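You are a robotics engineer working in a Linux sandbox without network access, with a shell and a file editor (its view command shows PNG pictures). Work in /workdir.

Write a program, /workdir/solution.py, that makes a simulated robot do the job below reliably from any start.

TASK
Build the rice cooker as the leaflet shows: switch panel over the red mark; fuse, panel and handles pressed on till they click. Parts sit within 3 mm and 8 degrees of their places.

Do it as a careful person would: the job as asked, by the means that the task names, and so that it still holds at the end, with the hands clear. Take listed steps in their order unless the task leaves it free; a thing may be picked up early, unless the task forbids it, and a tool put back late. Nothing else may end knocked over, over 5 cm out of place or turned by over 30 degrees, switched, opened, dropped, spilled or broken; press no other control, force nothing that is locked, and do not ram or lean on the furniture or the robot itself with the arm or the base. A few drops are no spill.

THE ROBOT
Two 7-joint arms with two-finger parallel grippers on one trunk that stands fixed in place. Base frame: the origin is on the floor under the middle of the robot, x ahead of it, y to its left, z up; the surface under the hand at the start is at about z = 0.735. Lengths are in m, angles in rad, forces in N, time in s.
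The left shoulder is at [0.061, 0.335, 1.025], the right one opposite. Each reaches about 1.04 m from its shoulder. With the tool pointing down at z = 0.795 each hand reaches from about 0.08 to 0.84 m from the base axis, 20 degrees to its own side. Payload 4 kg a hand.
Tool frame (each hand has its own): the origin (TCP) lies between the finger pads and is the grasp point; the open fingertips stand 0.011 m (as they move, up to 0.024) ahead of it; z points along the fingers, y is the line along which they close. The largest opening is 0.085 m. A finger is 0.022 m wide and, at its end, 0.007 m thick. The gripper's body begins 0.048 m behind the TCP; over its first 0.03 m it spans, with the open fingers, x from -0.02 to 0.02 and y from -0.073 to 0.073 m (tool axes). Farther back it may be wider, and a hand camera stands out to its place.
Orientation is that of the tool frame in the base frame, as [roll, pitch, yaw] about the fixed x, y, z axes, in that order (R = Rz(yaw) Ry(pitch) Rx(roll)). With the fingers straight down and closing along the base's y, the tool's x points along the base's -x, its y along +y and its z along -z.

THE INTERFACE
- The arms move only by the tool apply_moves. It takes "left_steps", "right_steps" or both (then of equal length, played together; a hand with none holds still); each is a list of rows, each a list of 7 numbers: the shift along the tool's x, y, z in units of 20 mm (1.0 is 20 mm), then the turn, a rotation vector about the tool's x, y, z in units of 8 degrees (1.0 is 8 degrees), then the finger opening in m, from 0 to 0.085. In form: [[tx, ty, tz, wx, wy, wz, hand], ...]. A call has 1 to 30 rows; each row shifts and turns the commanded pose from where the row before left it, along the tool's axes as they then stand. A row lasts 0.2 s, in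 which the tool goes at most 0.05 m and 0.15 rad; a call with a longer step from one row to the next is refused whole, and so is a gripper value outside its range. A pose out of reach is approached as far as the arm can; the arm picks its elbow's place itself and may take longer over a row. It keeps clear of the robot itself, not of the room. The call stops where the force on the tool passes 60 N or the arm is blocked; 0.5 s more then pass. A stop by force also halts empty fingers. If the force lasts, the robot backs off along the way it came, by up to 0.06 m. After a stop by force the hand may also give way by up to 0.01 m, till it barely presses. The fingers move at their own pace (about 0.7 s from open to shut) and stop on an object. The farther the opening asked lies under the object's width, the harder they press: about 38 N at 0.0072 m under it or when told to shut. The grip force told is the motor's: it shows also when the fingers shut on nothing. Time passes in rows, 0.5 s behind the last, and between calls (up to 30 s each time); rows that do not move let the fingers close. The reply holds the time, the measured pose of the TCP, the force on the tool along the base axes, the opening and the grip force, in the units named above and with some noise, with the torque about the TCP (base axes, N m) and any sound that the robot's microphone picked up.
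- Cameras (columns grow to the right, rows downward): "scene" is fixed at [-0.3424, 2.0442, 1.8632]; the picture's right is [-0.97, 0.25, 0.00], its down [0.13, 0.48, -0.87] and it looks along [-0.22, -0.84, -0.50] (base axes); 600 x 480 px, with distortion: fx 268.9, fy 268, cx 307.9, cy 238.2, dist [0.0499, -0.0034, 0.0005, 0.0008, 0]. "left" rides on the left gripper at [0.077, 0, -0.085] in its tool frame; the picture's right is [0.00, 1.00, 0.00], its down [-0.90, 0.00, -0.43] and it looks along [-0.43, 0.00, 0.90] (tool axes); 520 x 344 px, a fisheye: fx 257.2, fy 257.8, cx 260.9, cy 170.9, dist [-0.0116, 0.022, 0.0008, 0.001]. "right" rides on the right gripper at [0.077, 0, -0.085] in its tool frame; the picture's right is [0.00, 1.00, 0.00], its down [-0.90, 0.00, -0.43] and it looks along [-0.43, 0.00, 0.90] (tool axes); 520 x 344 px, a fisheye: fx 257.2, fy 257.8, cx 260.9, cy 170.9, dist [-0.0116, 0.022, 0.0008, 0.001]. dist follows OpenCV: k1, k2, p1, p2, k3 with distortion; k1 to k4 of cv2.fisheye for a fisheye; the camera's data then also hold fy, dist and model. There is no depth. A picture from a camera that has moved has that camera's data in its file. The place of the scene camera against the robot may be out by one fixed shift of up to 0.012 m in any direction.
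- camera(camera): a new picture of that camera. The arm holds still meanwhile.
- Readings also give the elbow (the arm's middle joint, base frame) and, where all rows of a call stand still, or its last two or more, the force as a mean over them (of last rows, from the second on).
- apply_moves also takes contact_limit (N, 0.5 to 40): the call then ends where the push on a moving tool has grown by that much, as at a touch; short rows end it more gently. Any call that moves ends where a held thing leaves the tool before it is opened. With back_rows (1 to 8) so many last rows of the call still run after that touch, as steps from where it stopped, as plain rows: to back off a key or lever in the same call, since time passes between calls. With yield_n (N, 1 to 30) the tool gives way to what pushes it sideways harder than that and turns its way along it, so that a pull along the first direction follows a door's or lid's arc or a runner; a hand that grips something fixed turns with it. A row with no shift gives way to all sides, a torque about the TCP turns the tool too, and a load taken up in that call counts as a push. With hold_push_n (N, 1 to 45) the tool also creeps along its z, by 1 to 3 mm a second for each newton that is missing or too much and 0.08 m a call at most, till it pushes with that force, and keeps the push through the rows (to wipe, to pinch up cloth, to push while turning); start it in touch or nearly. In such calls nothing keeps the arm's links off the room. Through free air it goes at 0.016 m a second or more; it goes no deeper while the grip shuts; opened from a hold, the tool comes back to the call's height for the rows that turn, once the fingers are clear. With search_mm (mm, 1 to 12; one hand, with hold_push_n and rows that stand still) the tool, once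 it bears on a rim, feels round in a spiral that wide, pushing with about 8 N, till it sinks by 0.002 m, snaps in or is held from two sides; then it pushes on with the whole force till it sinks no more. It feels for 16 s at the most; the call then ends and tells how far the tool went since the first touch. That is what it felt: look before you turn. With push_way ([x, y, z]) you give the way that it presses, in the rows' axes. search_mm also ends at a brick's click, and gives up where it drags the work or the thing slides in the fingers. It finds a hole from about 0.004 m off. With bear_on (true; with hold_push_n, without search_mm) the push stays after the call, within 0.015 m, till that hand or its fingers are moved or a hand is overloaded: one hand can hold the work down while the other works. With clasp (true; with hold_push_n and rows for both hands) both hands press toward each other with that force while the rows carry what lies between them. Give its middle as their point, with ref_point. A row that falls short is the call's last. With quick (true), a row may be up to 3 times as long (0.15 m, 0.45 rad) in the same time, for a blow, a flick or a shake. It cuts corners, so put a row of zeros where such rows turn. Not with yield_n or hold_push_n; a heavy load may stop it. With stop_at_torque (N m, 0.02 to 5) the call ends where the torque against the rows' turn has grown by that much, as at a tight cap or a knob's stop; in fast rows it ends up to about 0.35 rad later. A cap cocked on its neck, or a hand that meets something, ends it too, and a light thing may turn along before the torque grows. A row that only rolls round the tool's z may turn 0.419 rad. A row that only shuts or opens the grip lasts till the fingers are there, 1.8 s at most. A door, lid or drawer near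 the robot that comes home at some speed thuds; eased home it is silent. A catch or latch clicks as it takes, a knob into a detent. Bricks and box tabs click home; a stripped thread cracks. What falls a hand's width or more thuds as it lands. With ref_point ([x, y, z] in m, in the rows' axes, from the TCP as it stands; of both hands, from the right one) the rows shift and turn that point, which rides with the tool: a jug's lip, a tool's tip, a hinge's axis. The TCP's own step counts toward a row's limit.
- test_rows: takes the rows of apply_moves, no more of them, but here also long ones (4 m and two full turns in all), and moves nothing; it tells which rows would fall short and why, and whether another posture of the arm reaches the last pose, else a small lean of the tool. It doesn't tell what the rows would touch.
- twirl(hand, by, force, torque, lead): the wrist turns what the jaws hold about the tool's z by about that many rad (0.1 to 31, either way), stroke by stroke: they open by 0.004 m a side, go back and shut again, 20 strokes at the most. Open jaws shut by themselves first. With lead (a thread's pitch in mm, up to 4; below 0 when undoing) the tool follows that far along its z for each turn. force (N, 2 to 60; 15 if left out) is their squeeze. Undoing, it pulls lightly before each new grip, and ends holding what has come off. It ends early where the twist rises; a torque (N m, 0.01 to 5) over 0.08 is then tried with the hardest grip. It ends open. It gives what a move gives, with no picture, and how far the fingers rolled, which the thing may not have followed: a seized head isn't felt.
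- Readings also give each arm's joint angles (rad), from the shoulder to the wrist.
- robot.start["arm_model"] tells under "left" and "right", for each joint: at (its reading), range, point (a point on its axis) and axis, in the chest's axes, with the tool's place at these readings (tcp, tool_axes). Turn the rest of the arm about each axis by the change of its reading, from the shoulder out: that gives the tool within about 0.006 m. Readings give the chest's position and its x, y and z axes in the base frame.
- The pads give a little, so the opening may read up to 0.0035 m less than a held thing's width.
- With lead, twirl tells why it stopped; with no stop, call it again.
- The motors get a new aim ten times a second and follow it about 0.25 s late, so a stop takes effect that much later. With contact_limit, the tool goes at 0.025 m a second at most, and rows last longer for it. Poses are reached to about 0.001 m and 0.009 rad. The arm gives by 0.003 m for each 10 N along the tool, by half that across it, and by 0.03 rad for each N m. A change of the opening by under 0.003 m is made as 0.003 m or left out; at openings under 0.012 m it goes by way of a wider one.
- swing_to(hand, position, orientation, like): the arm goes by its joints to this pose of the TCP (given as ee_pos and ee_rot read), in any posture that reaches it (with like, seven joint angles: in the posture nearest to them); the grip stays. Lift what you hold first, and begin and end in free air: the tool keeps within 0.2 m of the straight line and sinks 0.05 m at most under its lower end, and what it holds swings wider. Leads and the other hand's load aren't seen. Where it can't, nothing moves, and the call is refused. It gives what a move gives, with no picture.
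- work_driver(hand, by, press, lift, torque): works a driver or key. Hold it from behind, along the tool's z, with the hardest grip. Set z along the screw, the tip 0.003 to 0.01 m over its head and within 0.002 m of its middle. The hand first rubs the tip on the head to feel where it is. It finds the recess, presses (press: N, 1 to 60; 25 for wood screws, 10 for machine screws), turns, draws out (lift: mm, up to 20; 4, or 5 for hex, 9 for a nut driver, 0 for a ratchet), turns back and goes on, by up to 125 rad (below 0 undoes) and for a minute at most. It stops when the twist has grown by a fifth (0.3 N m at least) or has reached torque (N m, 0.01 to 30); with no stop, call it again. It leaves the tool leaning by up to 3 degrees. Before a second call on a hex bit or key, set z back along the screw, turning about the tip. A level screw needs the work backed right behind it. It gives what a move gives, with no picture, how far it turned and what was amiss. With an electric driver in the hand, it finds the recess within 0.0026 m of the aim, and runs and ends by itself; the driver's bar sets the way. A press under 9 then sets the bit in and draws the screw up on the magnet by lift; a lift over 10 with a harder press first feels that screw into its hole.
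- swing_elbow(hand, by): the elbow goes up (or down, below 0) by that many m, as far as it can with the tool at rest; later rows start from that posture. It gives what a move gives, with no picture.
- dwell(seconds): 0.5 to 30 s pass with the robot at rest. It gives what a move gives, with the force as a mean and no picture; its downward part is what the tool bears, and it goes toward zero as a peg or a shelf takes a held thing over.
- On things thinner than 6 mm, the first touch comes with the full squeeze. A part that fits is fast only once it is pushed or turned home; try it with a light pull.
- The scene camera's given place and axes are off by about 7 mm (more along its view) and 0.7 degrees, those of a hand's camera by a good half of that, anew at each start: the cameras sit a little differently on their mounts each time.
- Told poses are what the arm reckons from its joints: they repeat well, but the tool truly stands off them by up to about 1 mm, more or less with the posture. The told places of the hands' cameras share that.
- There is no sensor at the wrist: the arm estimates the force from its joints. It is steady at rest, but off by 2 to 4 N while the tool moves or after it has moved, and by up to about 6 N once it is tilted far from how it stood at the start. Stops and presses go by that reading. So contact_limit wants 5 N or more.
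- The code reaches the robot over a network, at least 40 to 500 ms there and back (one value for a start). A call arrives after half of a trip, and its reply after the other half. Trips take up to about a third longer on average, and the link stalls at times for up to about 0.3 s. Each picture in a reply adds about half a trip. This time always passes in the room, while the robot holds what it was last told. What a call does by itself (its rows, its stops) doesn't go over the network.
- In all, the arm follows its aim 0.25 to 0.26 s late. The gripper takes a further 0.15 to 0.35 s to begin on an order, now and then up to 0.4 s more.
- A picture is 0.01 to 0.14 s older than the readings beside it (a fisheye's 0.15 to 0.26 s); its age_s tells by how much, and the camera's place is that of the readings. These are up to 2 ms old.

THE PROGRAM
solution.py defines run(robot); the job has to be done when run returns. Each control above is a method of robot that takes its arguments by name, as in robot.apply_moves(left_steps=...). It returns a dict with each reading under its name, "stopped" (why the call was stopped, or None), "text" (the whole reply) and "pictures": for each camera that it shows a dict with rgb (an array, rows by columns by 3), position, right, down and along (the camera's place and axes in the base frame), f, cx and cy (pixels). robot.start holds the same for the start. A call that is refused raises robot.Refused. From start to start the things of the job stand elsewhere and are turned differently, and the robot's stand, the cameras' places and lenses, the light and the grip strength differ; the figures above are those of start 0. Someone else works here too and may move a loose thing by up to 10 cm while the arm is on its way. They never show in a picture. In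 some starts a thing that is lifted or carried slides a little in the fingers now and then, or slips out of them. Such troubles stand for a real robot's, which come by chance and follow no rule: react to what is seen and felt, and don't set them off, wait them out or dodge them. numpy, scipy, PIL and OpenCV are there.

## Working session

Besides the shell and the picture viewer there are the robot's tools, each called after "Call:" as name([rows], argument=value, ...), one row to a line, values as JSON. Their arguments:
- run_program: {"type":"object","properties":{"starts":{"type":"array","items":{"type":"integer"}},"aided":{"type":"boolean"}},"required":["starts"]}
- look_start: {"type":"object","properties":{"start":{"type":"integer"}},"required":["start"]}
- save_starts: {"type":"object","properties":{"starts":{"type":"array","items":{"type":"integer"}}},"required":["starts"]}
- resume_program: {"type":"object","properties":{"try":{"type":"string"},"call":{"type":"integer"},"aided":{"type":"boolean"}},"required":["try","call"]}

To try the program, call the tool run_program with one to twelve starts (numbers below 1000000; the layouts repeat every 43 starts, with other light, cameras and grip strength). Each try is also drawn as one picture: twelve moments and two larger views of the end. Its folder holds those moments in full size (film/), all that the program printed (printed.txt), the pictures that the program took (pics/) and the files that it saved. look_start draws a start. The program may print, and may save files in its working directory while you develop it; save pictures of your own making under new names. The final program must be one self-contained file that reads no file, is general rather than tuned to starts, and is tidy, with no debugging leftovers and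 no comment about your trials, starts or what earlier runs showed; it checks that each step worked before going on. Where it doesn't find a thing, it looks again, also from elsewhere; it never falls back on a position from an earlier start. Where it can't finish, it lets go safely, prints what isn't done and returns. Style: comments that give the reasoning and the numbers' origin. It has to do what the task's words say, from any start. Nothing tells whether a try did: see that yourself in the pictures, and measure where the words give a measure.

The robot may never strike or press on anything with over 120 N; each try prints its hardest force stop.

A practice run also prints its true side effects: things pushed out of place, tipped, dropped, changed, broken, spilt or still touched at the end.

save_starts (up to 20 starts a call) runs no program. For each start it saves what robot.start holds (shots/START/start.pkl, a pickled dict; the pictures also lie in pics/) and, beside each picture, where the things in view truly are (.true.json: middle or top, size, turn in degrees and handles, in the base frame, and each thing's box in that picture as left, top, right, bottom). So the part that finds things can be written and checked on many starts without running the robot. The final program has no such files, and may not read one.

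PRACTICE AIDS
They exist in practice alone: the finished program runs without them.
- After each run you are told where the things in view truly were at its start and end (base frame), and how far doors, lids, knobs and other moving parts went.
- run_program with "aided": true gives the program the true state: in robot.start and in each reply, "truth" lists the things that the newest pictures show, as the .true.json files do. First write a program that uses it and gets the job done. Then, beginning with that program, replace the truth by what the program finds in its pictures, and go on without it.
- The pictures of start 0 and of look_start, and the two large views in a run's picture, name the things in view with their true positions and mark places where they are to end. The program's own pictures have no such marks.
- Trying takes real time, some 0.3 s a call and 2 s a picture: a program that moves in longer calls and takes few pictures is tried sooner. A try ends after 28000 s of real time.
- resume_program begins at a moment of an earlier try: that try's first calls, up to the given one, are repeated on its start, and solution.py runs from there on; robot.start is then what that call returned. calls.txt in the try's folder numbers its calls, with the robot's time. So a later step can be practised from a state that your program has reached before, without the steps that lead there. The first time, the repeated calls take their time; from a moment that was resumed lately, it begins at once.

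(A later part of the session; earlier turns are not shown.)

```bash
cd /workdir && cat src/p5_job.py | sed -n 1,380p
```

```text
# ---------------------------------------------------------------- the job

class Step:
    """A part's seat in the frame of its host, from how far above it is lined up, and how far it
    has to slide down by itself because the fingers cannot follow (all in mm)."""

    def __init__(self, kind, host, x=0, y=0, z=0, degrees=0, hover=28, drop=0, clicks=False):
        self.kind, self.host, self.clicks = kind, host, clicks
        self.seat = frame(np.array([x, y, z]) * MM, turn(degrees * DEG * Z))
        self.hover, self.drop = hover * MM, drop * MM


# The order of the leaflet.
STEPS = [
    *[Step(POST, BASE, *pin, 8) for pin in PIN_CIRCLE],
    Step(FUSE, BASE, *SOCKET, 8, clicks=True),
    Step(LEVER, BASE, z=8, hover=32),
    Step(SPRING, BASE, z=16),
    Step(PLATE, BASE, z=19.7),
    Step(SENSOR, BASE, z=28, drop=5),
    SHELL_STEP := Step(SHELL, BASE, z=16, hover=40),
    *[Step(HANDLE, SHELL, side * SIDE_BLADE, 0, SIDE_LEDGE + 2.3, 90, clicks=True) for side in (1, -1)],
    Step(PANEL, SHELL, 0, -FRONT_BLADE, FRONT_LEDGE + 2, hover=32, clicks=True),
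    Step(POT, SHELL, z=23, hover=90, drop=6),
    Step(LID, SHELL, z=105, hover=45),
]

# Where the right hand looks from (x and y from the mat's middle in mm, heading in degrees);
# the left hand does so in mirror image. Every part shows in three or more pictures of a round.
LOOKOUTS = [[(-140, -195, 90), (10, 5, 90), (-70, -45, 180), (10, -175, 270)],
            [(-200, -100, 140), (-40, -230, 170), (70, -90, 225), (-150, -20, 250)]]
GIVE = 0.9 * MM                               # of the pads, while they press a part on something
SIDEWAYS = 1 * MM                             # what arm, pads and shell give together for a newton
HOME = 4.2 * MM     # the arm backs off a touch by up to 3 mm; the shallowest seat is 6 mm deep
# Where a part is tried if it stays on the rim of its seat: along the tool's x and y, nearest
# first, in three rounds. The seats have 0.5 mm of play or more, so a grid of 0.9 mm finds them.
GRID = sorted((0.9 * MM * np.array([x, y]) for x in range(-3, 4) for y in range(-2, 3)
               if x * x + 2 * y * y < 10), key=np.linalg.norm)
TRIALS = [GRID[:1], GRID[:9], GRID[9:]]
# The task allows 3 mm. The errors of plate, shell, pot and lid add up, so each gets a quarter.
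SEATED, CENTRED = 2.6 * MM, 0.75 * MM
NEAR = 9 * MM                                 # a part that is nearer to its seat may be in it
HOST_DOUBT = np.r_[2 * MM, 2 * MM, 0, 0, 0, 1 * DEG]      # of the pose of the base or the shell
TRIES = 7                                     # for each step


def nearest_seat(thing, step, host):
    """Of the poses in which the thing sits right, the one nearest to its own; in the host's frame."""
    return min((step.seat @ alike for alike in step.kind.alike),
               key=lambda seat: apart(host.pose @ seat, thing.pose)[1])


class Job:
    """Both hands, what they know of the bench, and the work on it."""

    def __init__(self, robot):
        self.left, self.right = self.hands = [Hand(robot, side) for side in ("left", "right")]
        self.bench = Bench(self.hands)
        self.planner, self.around = Planner(self.bench), self.bench.around
        self.rounds = 0                                   # of pictures of the whole bench
        self.troubles = Counter()                         # for each step
        self.handled = set()                              # the kinds that a hand has had hold of

    def all(self, kind):
        return [thing for thing in self.bench.things if thing.kind is kind]

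    def the(self, kind):
        if not self.all(kind):
            raise Trouble(f"the {kind.name} is not in sight")
        return self.all(kind)[0]

    def steps_left(self):
        return [step for step in STEPS if not any(thing.step is step for thing in self.bench.things)]

    # ------------------------------------------------------------ getting about

    def travel(self, hand, goal, feeling=False):
        """The hand never stands just where the plan had it, so the margins may have to shrink.
        Near a joint's limit the robot can still help itself with its elbow."""
        for spare, berth in ((SPARE, WIDE_BERTH), (0.05, 12 * MM), (-0.3, 6 * MM)):
            way = self.bench.way(hand, hand.aim, hand.angles, goal, max(hand.asked, hand.opening),
                                 hand.load, hand.hold, spare, berth)
            if way:
                break
            hand.lift_elbow(20 * MM)
        else:
            raise Trouble(f"the {hand.side} hand has no clear way")
        for leg in way[0]:
            hand.play(leg, feeling)

    def park(self, hand):
        if apart(hand.aim, self.bench.home(hand))[0] > 10 * MM:
            self.travel(hand, self.bench.home(hand))

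    def use(self, hand):
        """Only one hand is over the work at a time."""
        self.park(self.left if hand is self.right else self.right)

    def limber(self, hand):
        """Bring an empty arm into its best posture. A wrist that has turned over on the way is
        swung back high over the mat, because the tool may stray by 0.2 m meanwhile."""
        if hand.angles[5] * hand.chain.zero[5] < 0:
            self.use(hand)
            high = frame(carry(self.bench.mat, np.array([-0.14, 0, 0.28])), hand.aim[:3, :3])
            hand.ease_to(hand.chain.drawn_in(raised(hand.aim, high[2, 3] - hand.aim[2, 3])), PACE)
            hand.ease_to(high, PACE)
            hand.turn_wrist_over()
            print("  limber", np.round(hand.angles, 2))  #dev
        hand.lift_elbow()

    def approach(self, hand, goal, opening):
        """Bring an empty hand down to the goal, after a look from above, and take a picture.
        It feels its way down, since someone may have put something there unseen."""
        self.use(hand)
        hand.asked = opening
        self.travel(hand, hand.chain.drawn_in(raised(goal, max(BENCH_Z + OVER_ALL - goal[2, 3], 0))))
        self.check_loose_things(hand.look())
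        self.travel(hand, goal, feeling=True)
        hand.ease_to(goal)
        return hand.look()

    # ------------------------------------------------------------ looking over the bench

    def find_bench(self):
        """The blue mat tells where the work lies; the hands rise until they see enough of it."""
        for _ in range(3):
            mat = find_mat([hand.shot for hand in self.hands])
            if mat is not None:
                return self.bench.furnish(mat)
            for hand in self.hands:
                hand.ease_to(hand.chain.drawn_in(raised(hand.aim, 60 * MM)))
                hand.look()
        raise Trouble("the work mat is not in sight")

    def look_around(self):
        shots = []
        self.limber(self.left)
        for hand, side in ((self.right, 1), (self.left, -1)):
            self.use(hand)
            hand.asked = OPEN
            for x, y, heading in LOOKOUTS[self.rounds % len(LOOKOUTS)]:
                self.limber(hand)
                self.travel(hand, hand.chain.drawn_in(self.bench.above(x, side * y, 240, side * heading)))
                shots.append(hand.look())
        self.rounds += 1
        return shots

    def take_stock(self):
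        """Look over the whole bench: forget what is no longer in its place, find what is missing.
        While something stays missing, more pictures are taken from elsewhere."""
        bench = self.bench
        if not bench.furniture:
            self.find_bench()
        shots = [hand.look() if self.rounds else hand.shot for hand in self.hands]
        for enough in (CERTAIN, CONVINCING):
            shots += self.look_around()
            if not bench.things:
                pads = [find_pads(hand.eye, shots) for hand in self.hands]
                for kind in LARGE:
                    bench.things += candidates(kind, 1, bench.corners, BENCH_Z, shots, self.around(None))
                calibrate(bench.things, shots, bench.furniture, pads)
                mat = find_mat(shots)
                bench.furnish(bench.mat if mat is None else mat)
            bench.things = [thing for thing in bench.things if self.still_there(thing, shots)]
            for kind in COUNTS:
                if len(self.all(kind)) < COUNTS[kind]:
                    self.search(kind, shots, enough)
            if len(bench.things) == sum(COUNTS.values()):
                return

    def still_there(self, thing, shots):
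        """What is built so far stays in the model. Its outermost part tells where it stands."""
        shots, others = nearest(shots, thing, 5), self.around(thing)
        if not (thing.host or any(other.host is thing for other in others)):
            fit = settle(thing, shots, others, 3 * MM, 3 * DEG)
            print("   still", thing.kind.name, np.round(fit, 2))  #dev
            return fit.share > CERTAIN
        if thing.kind is (SHELL if any(shell.host for shell in self.all(SHELL)) else BASE):
            before, swings = thing.pose, np.arange(-18, 19, 3) * DEG
            # A knock shifts it by a little; someone else may move it by up to 100 mm.
            for shifts in (np.linspace(-36, 36, 41) * MM, np.linspace(-108, 108, 81) * MM):
                fit = refit(thing, shots, others, HOST_DOUBT, {0: shifts, 1: shifts, 5: swings})
                if fit.share > CONVINCING:
                    break
            note("still", thing, fit, before, shots[0])  #dev
            if thing.host:                                # it has taken the base along
                after, thing.pose = thing.pose, before
                thing.host.pose = after @ inverse(before) @ thing.host.pose
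        return True

    def landings(self, kind, shots):
        """Where a part may have come to lie if it was dropped over the work."""
        step, others = self.steps_left()[0], self.around(None)
        for other in others:
            corners = [other.middle[:2] - 0.1, other.middle[:2] + 0.1]
            if kind in LARGE and kind is step.kind and other.kind is step.host:
                yield from candidates(kind, 2, corners, (other.pose @ step.seat)[2, 3], shots, [])
            elif kind not in LARGE and other.kind in FLOORS:
                floor = other.pose[2, 3] + FLOORS[other.kind]
                yield from candidates(kind, 2, corners, floor, shots, others)

    def search(self, kind, shots, enough):
        """Find the missing parts of this kind: those that fit best, if they fit well enough."""
        others, step, dropped = self.around(None), self.steps_left()[0], kind in self.handled
        # A few more candidates are fitted than parts are missing, and yet more at a second look.
        count = COUNTS[kind] - len(self.all(kind)) + (1 if kind in LARGE else 7 if self.rounds > 1 else 2)
        found = list(candidates(kind, count, self.bench.corners, BENCH_Z, shots, others))
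        found += self.landings(kind, shots) if dropped else []
        seated = [Thing(kind, host.pose @ step.seat) for host in self.all(step.host)
                  if dropped and kind is step.kind]
        shares = {thing: fit_found(thing, shots, others, dropped) for thing in found + seated}
        print("  search", kind.name, [(round(float(shares[t]), 2), *np.round(t.middle / MM).astype(int).tolist(), round(np.arccos(np.clip(t.pose[2, 2], -1, 1)) / DEG)) for t in sorted(shares, key=shares.get)[:-5:-1]]) if self.rounds > 1 else 0  #dev
        for thing in sorted(shares, key=shares.get, reverse=True):
            # What lies in or on the work overlaps it in the model, so it needs the better proof.
            if any(collide(thing, other) for other in self.bench.things):
                proven = ((thing in seated or kind in LARGE) and shares[thing] > CERTAIN
                          and has_colour(thing, shots, others)
                          and not only_look_alike(thing, shots, others))
            else:
                proven = shares[thing] > (CERTAIN if thing in seated else enough)
            if proven and len(self.all(kind)) < COUNTS[kind]:
                self.bench.things.append(thing)
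                found_note(thing, shares[thing])  #dev

    def check_loose_things(self, shot):
        """Someone may have moved a part into the hand's way; it is then missing from its place."""
        seen = []  #dev
        for thing in self.bench.things:
            # Only what is near enough and in plain sight can be judged from one picture.
            near = np.linalg.norm(thing.middle - shot.place) < 0.25 + 2 * thing.kind.reach
            in_sight = shot.shows(carry(thing.pose, thing.kind.core), self.around(thing)).mean()
            if not thing.host and near and in_sight > (0.4 if thing.kind in LARGE else 0.9):
                with supposing(thing, thing.pose):
                    fit = refine([thing], [shot], self.around(thing), ON_BENCH / 2)
                seen.append(f"{thing.kind.name.split()[-1]} {fit.share:.2f}/{fit.count}")  #dev
                if fit.count > 30 and fit.share < CONVINCING / 2:
                    raise Trouble(f"the {thing.kind.name} is not where it was")
        print("  check", ", ".join(x for x in seen if float(x.split()[1][:4]) < 0.6), f"({len(seen)})")  #dev

    # ------------------------------------------------------------ looking closely

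    def look_at(self, thing, normal):
        """A picture of a small thing's face with this normal, as close and as square as can be;
        or None. The hand stands beside the line of sight."""
        points = carry(thing.pose, thing.kind.skin)
        points = points[points @ normal > (points @ normal).max() - 2 * MM]
        views = [(unit(np.r_[polar(1, bearing), slope]), bearing * DEG, distance * MM + thing.kind.reach)
                 for bearing in range(0, 360, 20) for slope in (0.85, 1.4)
                 for distance in (115, 145, 180, 230)]
        hands = sorted(self.hands, key=lambda hand: np.linalg.norm(hand.aim[:3, 3] - thing.middle))
        for out, bearing, distance in sorted(views, key=lambda view: -view[0] @ normal / view[2]):
            for hand, twist, lean in itertools.product(hands, (45, -45, 85, -85), (15, 0)):
                axes = tool_axes(bearing + twist * DEG, lean * DEG * unit(np.cross(Z, out)))
                tool = frame(thing.middle + distance * out - axes @ CAMERA, axes)
                if (out @ normal > 0.45 and hand.chain.leeway(tool) > 0
                        and hand.imagine(tool).shows(points, self.around(thing)).mean() > 0.95
                        and self.bench.gap(hand, [tool], hand_balls(OPEN)) > 10 * MM
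                        and self.bench.way(hand, hand.aim, hand.angles, tool, OPEN)):
                    return self.approach(hand, tool, OPEN)
        return None

    def look_down(self, thing, heading):
        """A picture from above with all of a large thing's rim in it; or None."""
        for hand, aside in itertools.product((self.right, self.left), (0, 30, -30, 60, -60)):
            axes = tool_axes((heading + aside) * DEG)
            tool = frame(carry(thing.pose, thing.kind.high * Z) + axes @ (-20 * MM, 0, -90 * MM), axes)
            if hand.chain.leeway(tool) > 0 and self.bench.way(hand, hand.aim, hand.angles, tool, OPEN):
                return self.approach(hand, tool, OPEN)
        return None

    def read_faces(self, thing):
        """Look at a block from the sides that may bear its marks until it is clear how it lies.
        If it stays unclear, the likelier pose stands."""
        normals = [side * thing.pose[:3, :3] @ mark.normal for mark in thing.kind.marks for side in (1, -1)]
        sightings = []
        for normal in sorted(normals, key=lambda normal: (abs(normal[2]) > 0.5, normal[0])):
            shot = None if thing.faces_known else self.look_at(thing, normal)
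            if shot:
                self.locate(thing, shot)
                sightings.append((shot, thing.middle))
                thing.faces_known = read_faces(thing, sightings, self.around(thing)) > 0.5
                print("  faces", thing.faces_known, faces_truth(thing))  #dev

    def locate(self, thing, shot):
        """Fit a loose thing to a close picture."""
        before, others = thing.pose, self.around(thing)
        fit = settle(thing, [shot], others, 8 * MM, 8 * DEG)
        if apart(thing.pose, before)[0] > 5 * MM:         # the best fit may lie farther on
            fit = settle(thing, [shot], others, 12 * MM, 20 * DEG)
        note("loose", thing, fit, before, shot)  #dev
        if fit.count < PLENTY / 2:                        # a neighbour hides it
            thing.pose = before
        elif not borne_out(thing, fit, [shot], others):
            thing.pose = before
            raise Trouble(f"the {thing.kind.name} is not where it was")

    def refit_host(self, host, shot, screens=()):
        """Fit the part that takes the next one; it slides easily on the mat."""
        before, shifts = host.pose, np.linspace(-12, 12, 21) * MM
        fit = refit(host, [shot], [*self.around(host), *screens], HOST_DOUBT,
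                    {0: shifts, 1: shifts, 5: np.linspace(-6, 6, 9) * DEG})
        note("host", host, fit, before, shot)  #dev
        # With few samples, it takes three in four to rule out chance.
        if fit.share < (CONVINCING if fit.count > PLENTY else 0.75) or fit.count < PLENTY / 2:
            host.pose = before
            if fit.count > PLENTY:                        # else the load hides it
                raise Trouble(f"the {host.kind.name} is not where it was")

    def refit_load(self, hand, shot):
        """A large or long load may have swung or slid in its grip. A small one is mostly hidden
        by the fingers, but they centre it."""
        thing, axes = hand.load, shot.tool[:3, :3]
        before = thing.pose = shot.tool @ hand.hold
        if thing.kind not in LARGE + [PANEL]:
            note("load", thing, refine([thing], [shot], self.around(thing), np.r_[0, 0.7 * MM, 0, 0, 0, 0.7 * DEG], axes, reaches=(3, 2, 1.5)), before, shot, axes)  #dev
            thing.pose = before  #dev
            return
        spans = {2: np.arange(-2, 11) * MM, 4: np.arange(-9, 10, 3) * DEG,
                 5: [0] if thing.kind.round else np.arange(-10, 11, 2) * DEG}
        doubt = np.r_[1.5 * MM, 1 * MM, 1.5 * MM, 2 * DEG, 2 * DEG, 1 * DEG]
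        fit = refit(thing, [shot], self.around(thing), doubt, spans, axes)
        if fit.share < CERTAIN:                           # a wide swing about the fingertips
            thing.pose, swings = before, np.arange(-16, 17, 2) * DEG
            fit = refit(thing, [shot], self.around(thing), doubt, {2: spans[2], 3: swings, 4: swings[::2]},
                        axes, carry(shot.tool, tip_ahead(hand.width) * Z))
        note("load", thing, fit, before, shot, axes)  #dev
        if fit.share < CONVINCING or fit.count < PLENTY / 2:
            thing.pose = before
            if fit.count >= PLENTY / 2:                   # else the fingers hide it
                raise Trouble(f"the {thing.kind.name} is not in the fingers as it was taken")
        hand.hold = inverse(shot.tool) @ thing.pose

    def slide(self, hand, shot):
        """How far the load seems to have slid down between the pads; 1 mm is within the error."""
        thing, held = hand.load, shot.tool @ hand.hold
        with supposing(thing, held):
            sweep(thing, [shot], self.around(thing), {2: np.arange(0, -thing.kind.bite - MM / 2, -MM)})
            print("  slide", round((held[2, 3] - thing.pose[2, 3]) / MM))  #dev
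            length = held[2, 3] - thing.pose[2, 3]
        return length if length > 1.5 * MM else 0

    def sits(self, thing, host, seat, shot):
        """Whether the picture shows the thing in its seat. Seen at a slant, a part that has stayed
        too high seems shifted as well. The spring's coils never give a clean outline."""
        self.refit_host(host, shot)
        thing.pose = host.pose @ seat
        doubt = np.r_[2 * MM, 2 * MM, 0, 0, 0, 0 if thing.kind.round else 3 * DEG]
        shifts, swings = np.linspace(-6, 6, 11) * MM, np.linspace(-15, 15, 13) * DEG
        fit = refit(thing, [shot], self.around(thing), doubt,
                    {0: shifts, 1: shifts, 5: [0] if thing.kind.round else swings})
        note("seat", thing, fit, host.pose @ seat, shot)  #dev
        off, twist = apart(thing.pose, host.pose @ seat)
        if only_look_alike(thing, [shot], self.around(thing)):
            thing.faces_known = False
            return False
        seen = fit.share > (CONVINCING if thing.kind is SPRING else CERTAIN)
        return seen and off < SEATED and twist < 5 * DEG

    # ------------------------------------------------------------ taking and giving

    def take(self, move):
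        """Look, grip and lift. The fingers are asked 8 mm too far, which gives their full force."""
        thing, hand, grip = move.thing, move.hand, move.grip
        self.locate(thing, self.approach(hand, raised(thing.pose @ grip.pose, HOVER), grip.opening))
        pick = thing.pose @ grip.pose
        if self.bench.gap(hand, [pick], hand_balls(grip.opening), thing) < -2 * MM:
            raise Trouble(f"the {thing.kind.name} lies too near its neighbour for this grip")
        hand.ease_to(raised(pick, 30 * MM))
        hand.sink_to(pick[2, 3], 3 * MM)
        if hand.pose[2, 3] > pick[2, 3] + 3.5 * MM:       # nearer, they have only grazed the bench
            raise Trouble(f"the fingers met something over the {thing.kind.name}")
        hand.grip(grip.width - 8 * MM)
        hand.width, hand.origin = grip.width, thing.pose
        if not hand.holds():
            raise Trouble(f"the fingers did not close on the {thing.kind.name}")
        self.handled.add(thing.kind)
        thing.faces_known = not thing.kind.marks          # wherever it ends, they are read anew
        hand.load, hand.hold = thing, inverse(hand.pose) @ raised(thing.pose, GIVE)
```

```bash
cd /workdir && cat src/p5_job.py | sed -n 380,720p
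```

```text
        hand.load, hand.hold = thing, inverse(hand.pose) @ raised(thing.pose, GIVE)
        hand.hold[1, 3] -= (hand.hold @ grip.pose)[1, 3]  # the fingers have centred it
        hand.ease_to(raised(pick, 20 * MM), 4 * MM)
        self.refit_load(hand, hand.look())

    def let_go(self, hand):
        """The fingers open just enough, and fully only once they are clear of everything."""
        thing, hand.load = hand.load, None
        hand.grip(hand.opening + thing.kind.release)
        closing = hand.aim[:3, 1]                         # the fingers rise along their pads
        hand.ease_to(frame(HOVER * unit(Z - closing * closing[2])) @ hand.aim)
        if self.bench.gap(hand, [hand.aim], hand_balls(OPEN), thing) > 5 * MM:
            hand.grip(OPEN)

    def lower(self, hand, goal):
        """Lower the load slowly, so that the parts' chamfers have time to guide it.
        Returns how far it stays above the goal."""
        height = (goal @ inverse(hand.hold))[2, 3]
        hand.sink_to(height - GIVE, 1.1 * MM)
        print("  lower", round((hand.pose[2, 3] - height) / MM, 1), bool(hand.stopped))  #dev
        return hand.pose[2, 3] - height

    def set_down(self, hand, goal):
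        thing = hand.load
        self.travel(hand, raised(goal @ inverse(hand.hold), HOVER))
        hand.play([hand.aim] * 2)
        self.refit_load(hand, hand.look())
        hand.ease_to(raised(goal @ inverse(hand.hold), 14 * MM))
        self.lower(hand, goal)
        self.let_go(hand)
        thing.pose = goal
        self.locate(thing, hand.look())

    def shift(self, move):
        """Carry a part to another place on the bench."""
        tell(move, False)  #dev
        self.take(move)
        self.set_down(move.hand, move.goal)

    def push_clear(self, thing):
        """Push a part that no grip gets at into the open. It turns on the way, so it has to be
        looked for afterwards."""
        hand, poses = self.planner.push(thing) or (None, None)
        if hand:
            print("  push clear", hand.side, np.round(poses[0][:3, 3] / MM), np.round(poses[-1][:3, 3] / MM), np.round(heading_and_lean(poses[0])[1] / DEG))  #dev
            self.approach(hand, poses[0] @ frame(-BACK * Z), 0)
            with suppress(Trouble):
                hand.ease_to(poses[0])
                hand.play(poses, feeling=True)
            hand.ease_to(hand.aim @ frame(-BACK * Z))

    def insert(self, hand, step, host, seat):
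        """Line the load up over its seat and lower it until it is home. The chamfers are too
        blunt to guide a gripped part, so where it stays on the rim it is lifted and tried aside."""
        def over_seat(height):
            return raised(host.pose @ seat @ inverse(hand.hold), step.drop + height)

        # The panel comes down 3 mm from the shell: if it had swung, its foot would catch the rim.
        if step.kind is PANEL:
            self.travel(hand, hand.chain.drawn_in(over_seat(SHELL.high[2] + WIDE_BERTH)))
            hand.play([hand.aim] * 2)
            self.refit_load(hand, hand.look())
        self.travel(hand, over_seat(step.hover))
        hand.clicked = False
        for trials in TRIALS:
            hand.ease_to(over_seat(step.hover))
            shot = hand.look()
            self.refit_load(hand, shot)
            self.refit_host(host, shot)
            slide = 0 if trials is TRIALS[0] else self.slide(hand, shot)
            height = step.hover - 4 * MM
            for trial in trials:
                hand.ease_to(frame(hand.aim[:3, :2] @ trial * (1, 1, 0)) @ over_seat(height))
                left = self.lower(hand, raised(host.pose @ seat, step.drop))
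                if left < HOME + slide or hand.clicked:
                    print("  trial", np.round(trial / MM, 1)) if trials is not TRIALS[0] else 0  #dev
                    return
                height = left + 3 * MM
                hand.ease_to(raised(hand.aim, 3 * MM), 3 * MM)
            hand.ease_to(raised(hand.aim, 7 * MM), 3 * MM)
        raise Trouble(f"the {step.kind.name} does not go into its seat")

    def press_home(self, hand, host):
        """Press ever harder until it clicks; such catches take up to 30 N. The ledges overhang the
        base, so there the push leans inward by 0.3 of its force, or the cooker would tip."""
        start, inward = hand.aim, unit((host.middle - hand.load.middle) * (1, 1, 0)) * (host.kind is SHELL)
        for force in (14, 18, 22, 27, 32, 38):
            if not hand.clicked:
                hand.push(force, frame(0.3 * force * SIDEWAYS * inward) @ start)
                print("  push", force, hand.clicked)  #dev
        hand.push(TOUCH, start)
        if not hand.clicked:
            raise Trouble(f"the {hand.load.kind.name} does not click")

    def seat(self, move, step, host):
        """Carry a part to its seat. Returns whether it is done; pot and lid still need centring."""
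        tell(move, True)  #dev
        thing, hand = move.thing, move.hand
        seat = inverse(host.pose) @ raised(move.goal, -step.drop)
        if host.kind is SHELL:                            # once in the hand, the part hides its seat
            above = raised(move.goal @ move.grip.pose, HOVER)
            self.refit_host(host, self.approach(hand, above, move.grip.opening))
        self.take(move)
        self.insert(hand, step, host, seat)
        if step.clicks:
            self.press_home(hand, host)
        self.let_go(hand)
        thing.pose = host.pose @ seat
        if step.clicks:
            return True
        return self.sits(thing, host, seat, hand.look()) and step.kind not in (POT, LID)

    def shove(self, thing, way, length):
        """Push a seated thing this far with the side of the shut fingers, if a hand gets there.
        On the far side of the work it may have to lean, fingertips outward, to reach."""
        def start():
            # Leaning over the knob, the fingers meet its upper edge first.
            early = (thing.kind.high[2] - height) * np.tan(lean) if radius < 0 else 0
            axes = tool_axes(heading, lean * np.sign(radius) * np.cross(way, Z))
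            tip = thing.pose[:3, 3] + (radius - PAD - early - run_up) * way + height * Z
            return frame(tip - tip_ahead(0) * axes[:, 2], axes)

        (radius, height), run_up, along = SHOVES[thing.kind], 6 * MM, np.arctan2(way[1], way[0])
        for lean, heading, hand in itertools.product((0, 8 * DEG, 16 * DEG), (along, along + np.pi),
                                                     (self.right, self.left)):
            if self.planner.visit(hand, hand.aim, hand.angles, start(), HOVER, 0) is not None:
                shot = self.approach(hand, raised(start(), HOVER), 0)
                with suppress(Trouble):                   # a tipped shell fits badly from so near
                    self.refit_host(thing, shot)
                hand.ease_to(raised(start(), HOVER))
                hand.sink_to(start()[2, 3], 3 * MM)
                if not hand.stopped:
                    hand.ease_to(frame((run_up + length) * way) @ start(), 1.5 * MM)
                    hand.ease_to(start())
                hand.ease_to(raised(start(), HOVER))
                print("  shove", hand.side, round(lean / DEG))  #dev
                return True
        return False

    def offset(self, thing, guide):
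        """The level way from the thing's axis to the guide's. It is taken from two opposite
        sides, so that the errors of the camera and of the model's heights cancel."""
        ways = []
        for heading in (90, -90):
            shot = self.look_down(thing, heading)
            if shot:
                self.refit_host(thing, shot)
                self.refit_host(guide, shot, [Thing(brim, other.pose) for kind, brim in BRIMS.items()
                                              for other in self.all(kind)])
                ways.append((guide.pose - thing.pose)[:3, 3] * (1, 1, 0))
        if not ways:
            raise Trouble(f"the {thing.kind.name} cannot be seen from above")
        print("  centre", thing.kind.name, *np.round(np.array(ways)[:, :2] / MM, 1), np.round(np.mean(ways, axis=0)[:2] / MM, 1))  #dev
        return np.mean(ways, axis=0)

    def centre(self, thing, guide, allowed=CENTRED):
        """Push a thing that has play in its seat onto the guide's axis. Returns how far it stays off."""
        off, lost = self.offset(thing, guide), 0.5 * MM   # so much of a push goes into the arm's give
        for _ in range(6):
            way, length = unit(off), np.linalg.norm(off)
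            if length < allowed or not self.shove(thing, way, length + lost):
                break
            off = self.offset(thing, guide)
            lost = np.clip(lost + 0.6 * off @ way, -MM, 2.5 * MM)
        return np.linalg.norm(off)

    # ------------------------------------------------------------ the steps

    def turn_base(self):
        """With the red mark on the far side, the panel's seat is out of reach. The base is then
        lifted by its middle pin and turned, by as little as will do."""
        def handy(pose):
            # The base may yet slide by some millimetres while the parts go in.
            with supposing(shell, frame(8 * MM * X) @ pose @ SHELL_STEP.seat):
                return all(self.planner.within_reach(Thing(step.kind, shell.pose), shell.pose @ step.seat,
                                                     step.kind.release)
                           for step in STEPS if step.host is SHELL and step.clicks)

        base, shell = self.the(BASE), self.the(SHELL)
        poses = (base.pose @ spin(angle * DEG) for angle in sorted(range(-160, 181, 20), key=abs))
        with self.bench.without(self.bench.besides(shell)):
            goal = next(filter(handy, poses), base.pose)
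        move = apart(goal, base.pose)[1] > DEG and next(self.planner.moves(base, [goal]), None)
        if move:
            self.shift(move)

    def uncover(self, plate):
        """The plate has fallen on the work and may have knocked one of the tall parts askew. It is
        laid aside, and they count as loose until they have been seen in their seats again."""
        move = next(self.planner.set_downs(plate, levelled(plate.pose)), None)
        if move:
            self.shift(move)
            for part in self.all(POST) + self.all(SPRING):
                part.join(None, None, part.pose)
        return bool(move)

    def pluck(self, step, host):
        """A small round part that sits askew on its seat fits no model. So the fingers close there
        from wide apart, and lay on the bench what they get; the bare pins are under 10 mm wide."""
        thing = Thing(step.kind, raised(host.pose @ step.seat, step.drop + 3 * MM))
        self.bench.things = self.bench.besides(*(other for other in self.all(step.kind) if not other.host))
        move = next(self.planner.set_downs(thing, np.eye(3)), None)
        if move:
            hand, pick = move.hand, thing.pose @ move.grip.pose
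            self.approach(hand, raised(pick, HOVER), move.grip.opening + 14 * MM)
            hand.sink_to(pick[2, 3], 3 * MM)
            hand.grip(3 * MM)
            print("  pluck", hand.opening)  #dev
            if hand.opening > 10.5 * MM:
                self.bench.things.append(thing)
                hand.load, hand.hold = thing, inverse(move.grip.pose)
                hand.width, hand.origin = hand.opening, move.goal
                hand.ease_to(raised(pick, 20 * MM), 4 * MM)
                self.set_down(hand, move.goal)
        raise Trouble(f"the {step.kind.name} was not upright in its seat")

    def make_way_for_shell(self, seat):
        """The shell in its seat may bar the way to a handle or the panel: fetch those forward now."""
        for thing in self.all(HANDLE) + self.all(PANEL):
            self.read_faces(thing)
            for _ in range(3):
                with supposing(self.the(SHELL), seat):
                    if self.planner.liftable(thing, ROOMY):
                        break
                move = (next(self.planner.set_downs(thing, levelled(thing.pose)), None)
                        or self.planner.clearing(thing, lambda: self.planner.liftable(thing)))
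                if move:
                    self.shift(move)

    def mount(self, step):
        """Do one step of the leaflet, with the nearest part of its kind."""
        host = self.the(step.host)
        if step.kind is POST:
            self.turn_base()
        if step.kind is SHELL:
            self.make_way_for_shell(host.pose @ step.seat)
        seat = host.pose @ step.seat
        thing = min((thing for thing in self.all(step.kind) if not thing.host),
                    key=lambda thing: apart(thing.pose, seat)[0], default=None)
        if (step.kind in (POST, SPRING, SENSOR) and step.kind in self.handled and self.troubles[step] in (2, 4)
                and (thing is None or apart(thing.pose, seat)[0] < 2 * NEAR)):
            self.pluck(step, host)
        if thing is None:
            raise Trouble(f"the {step.kind.name} is not in sight")
        if step.kind is PLATE and collide(thing, host) and apart(thing.pose, seat)[0] > NEAR:
            if self.uncover(thing):
                return
        if step.host is SHELL and step.kind is not LID and apart(thing.pose, seat)[0] > NEAR:
            # Pressing may have tipped the shell onto the base's lip; a push toward the middle
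            # drops it back. The last and finest look is taken before the pot hides the plate.
            snapshot(self, step)  #dev
            self.centre(host, self.the(PLATE), CENTRED if step.kind is POT else SEATED)
        for _ in range(8):
            snapshot(self, step)  #dev
            if self.advance(thing, step, host):
                return thing.join(host, step, host.pose @ nearest_seat(thing, step, host))
        raise Trouble(f"the {thing.kind.name} cannot be brought into position")

    def advance(self, thing, step, host):
        """Do the next thing that brings a part to its seat. Returns whether it is there."""
        for hand in self.hands:
            self.limber(hand)
        self.read_faces(thing)
        seat = nearest_seat(thing, step, host)
        off, twist = apart(thing.pose, host.pose @ seat)
        if off < NEAR and twist < 8 * DEG and abs(thing.pose[2, 2]) > np.cos(3 * DEG) and not step.clicks:
            if step.kind in (POT, LID):
                return self.centre(thing, host) < SEATED
            # A second opinion, from elsewhere.
            shot = self.look_down(thing, 90) if step.kind in LARGE else self.look_at(thing, Z)
            if shot and self.sits(thing, host, seat, shot):
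                return True
        seats = [raised(host.pose @ step.seat @ alike, step.drop) for alike in step.kind.alike]
        move = self.planner.next_move(thing, seats, step.hover)
        if move is None:
            self.push_clear(thing)
            raise Trouble(f"no grip could bring the {thing.kind.name} to its seat")
        if any(move.goal is seat for seat in seats):
            return self.seat(move, step, host)
        self.shift(move)
        return False

    def stand_clear(self, hand):
        """After a mishap: put back what the hand still holds, let go, and rise straight up."""
        thing, shut_on_something = hand.load, hand.opening > hand.asked + 2.5 * MM
        if thing and shut_on_something:
            put, hand.width = hand.origin @ inverse(hand.hold), hand.opening
            self.travel(hand, raised(put, HOVER))
            hand.sink_to(put[2, 3] - 3 * MM, 2 * MM)
            self.let_go(hand)
            thing.pose = hand.origin
        elif thing:
            self.bench.things.remove(thing)
            hand.load = None
        elif shut_on_something:
            hand.grip(hand.opening + 6 * MM)
        if hand.aim[2, 3] < BENCH_Z + OVER_ALL:
            hand.ease_to(hand.chain.drawn_in(raised(hand.aim, HOVER)))

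    def build(self, mishaps):
        """Work through the leaflet. After a mishap the bench is looked over anew."""
        sure = bool(self.bench.things)
        while self.steps_left() and self.troubles[self.steps_left()[0]] < TRIES:
            step = self.steps_left()[0]
            try:
                if not sure:
                    for hand in self.hands:
                        self.stand_clear(hand)
                    self.take_stock()
                    sure = True
                else:
                    self.mount(step)
                    # The shell overhangs the base and hides what it comes down on.
                    sure = SHELL_STEP not in self.steps_left()[:1]
            except mishaps as mishap:
                print(f"{mishap}; looking again")
                self.troubles[step] += 1
                sure = False

    def withdraw(self, mishaps):
        """Leave the work with empty hands, well clear of it."""
        for hand in self.hands:
            with suppress(*mishaps):
                self.stand_clear(hand)
            if hand.load:                                 # no way back: set it down right here
                with suppress(*mishaps):
                    hand.sink_to(BENCH_Z, 2 * MM)
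                    self.let_go(hand)
        for hand in sorted(self.hands, key=lambda hand: -hand.aim[2, 3]) if self.bench.furniture else []:
            with suppress(*mishaps):
                self.park(hand)


def run(robot):
    job, mishaps = Job(robot), (Trouble, robot.Refused)
    job.build(mishaps)
    job.withdraw(mishaps)
    left = [step.kind.name for step in job.steps_left()]
    print("Not mounted: " + ", ".join(left) if left else "The rice cooker is built.")
```

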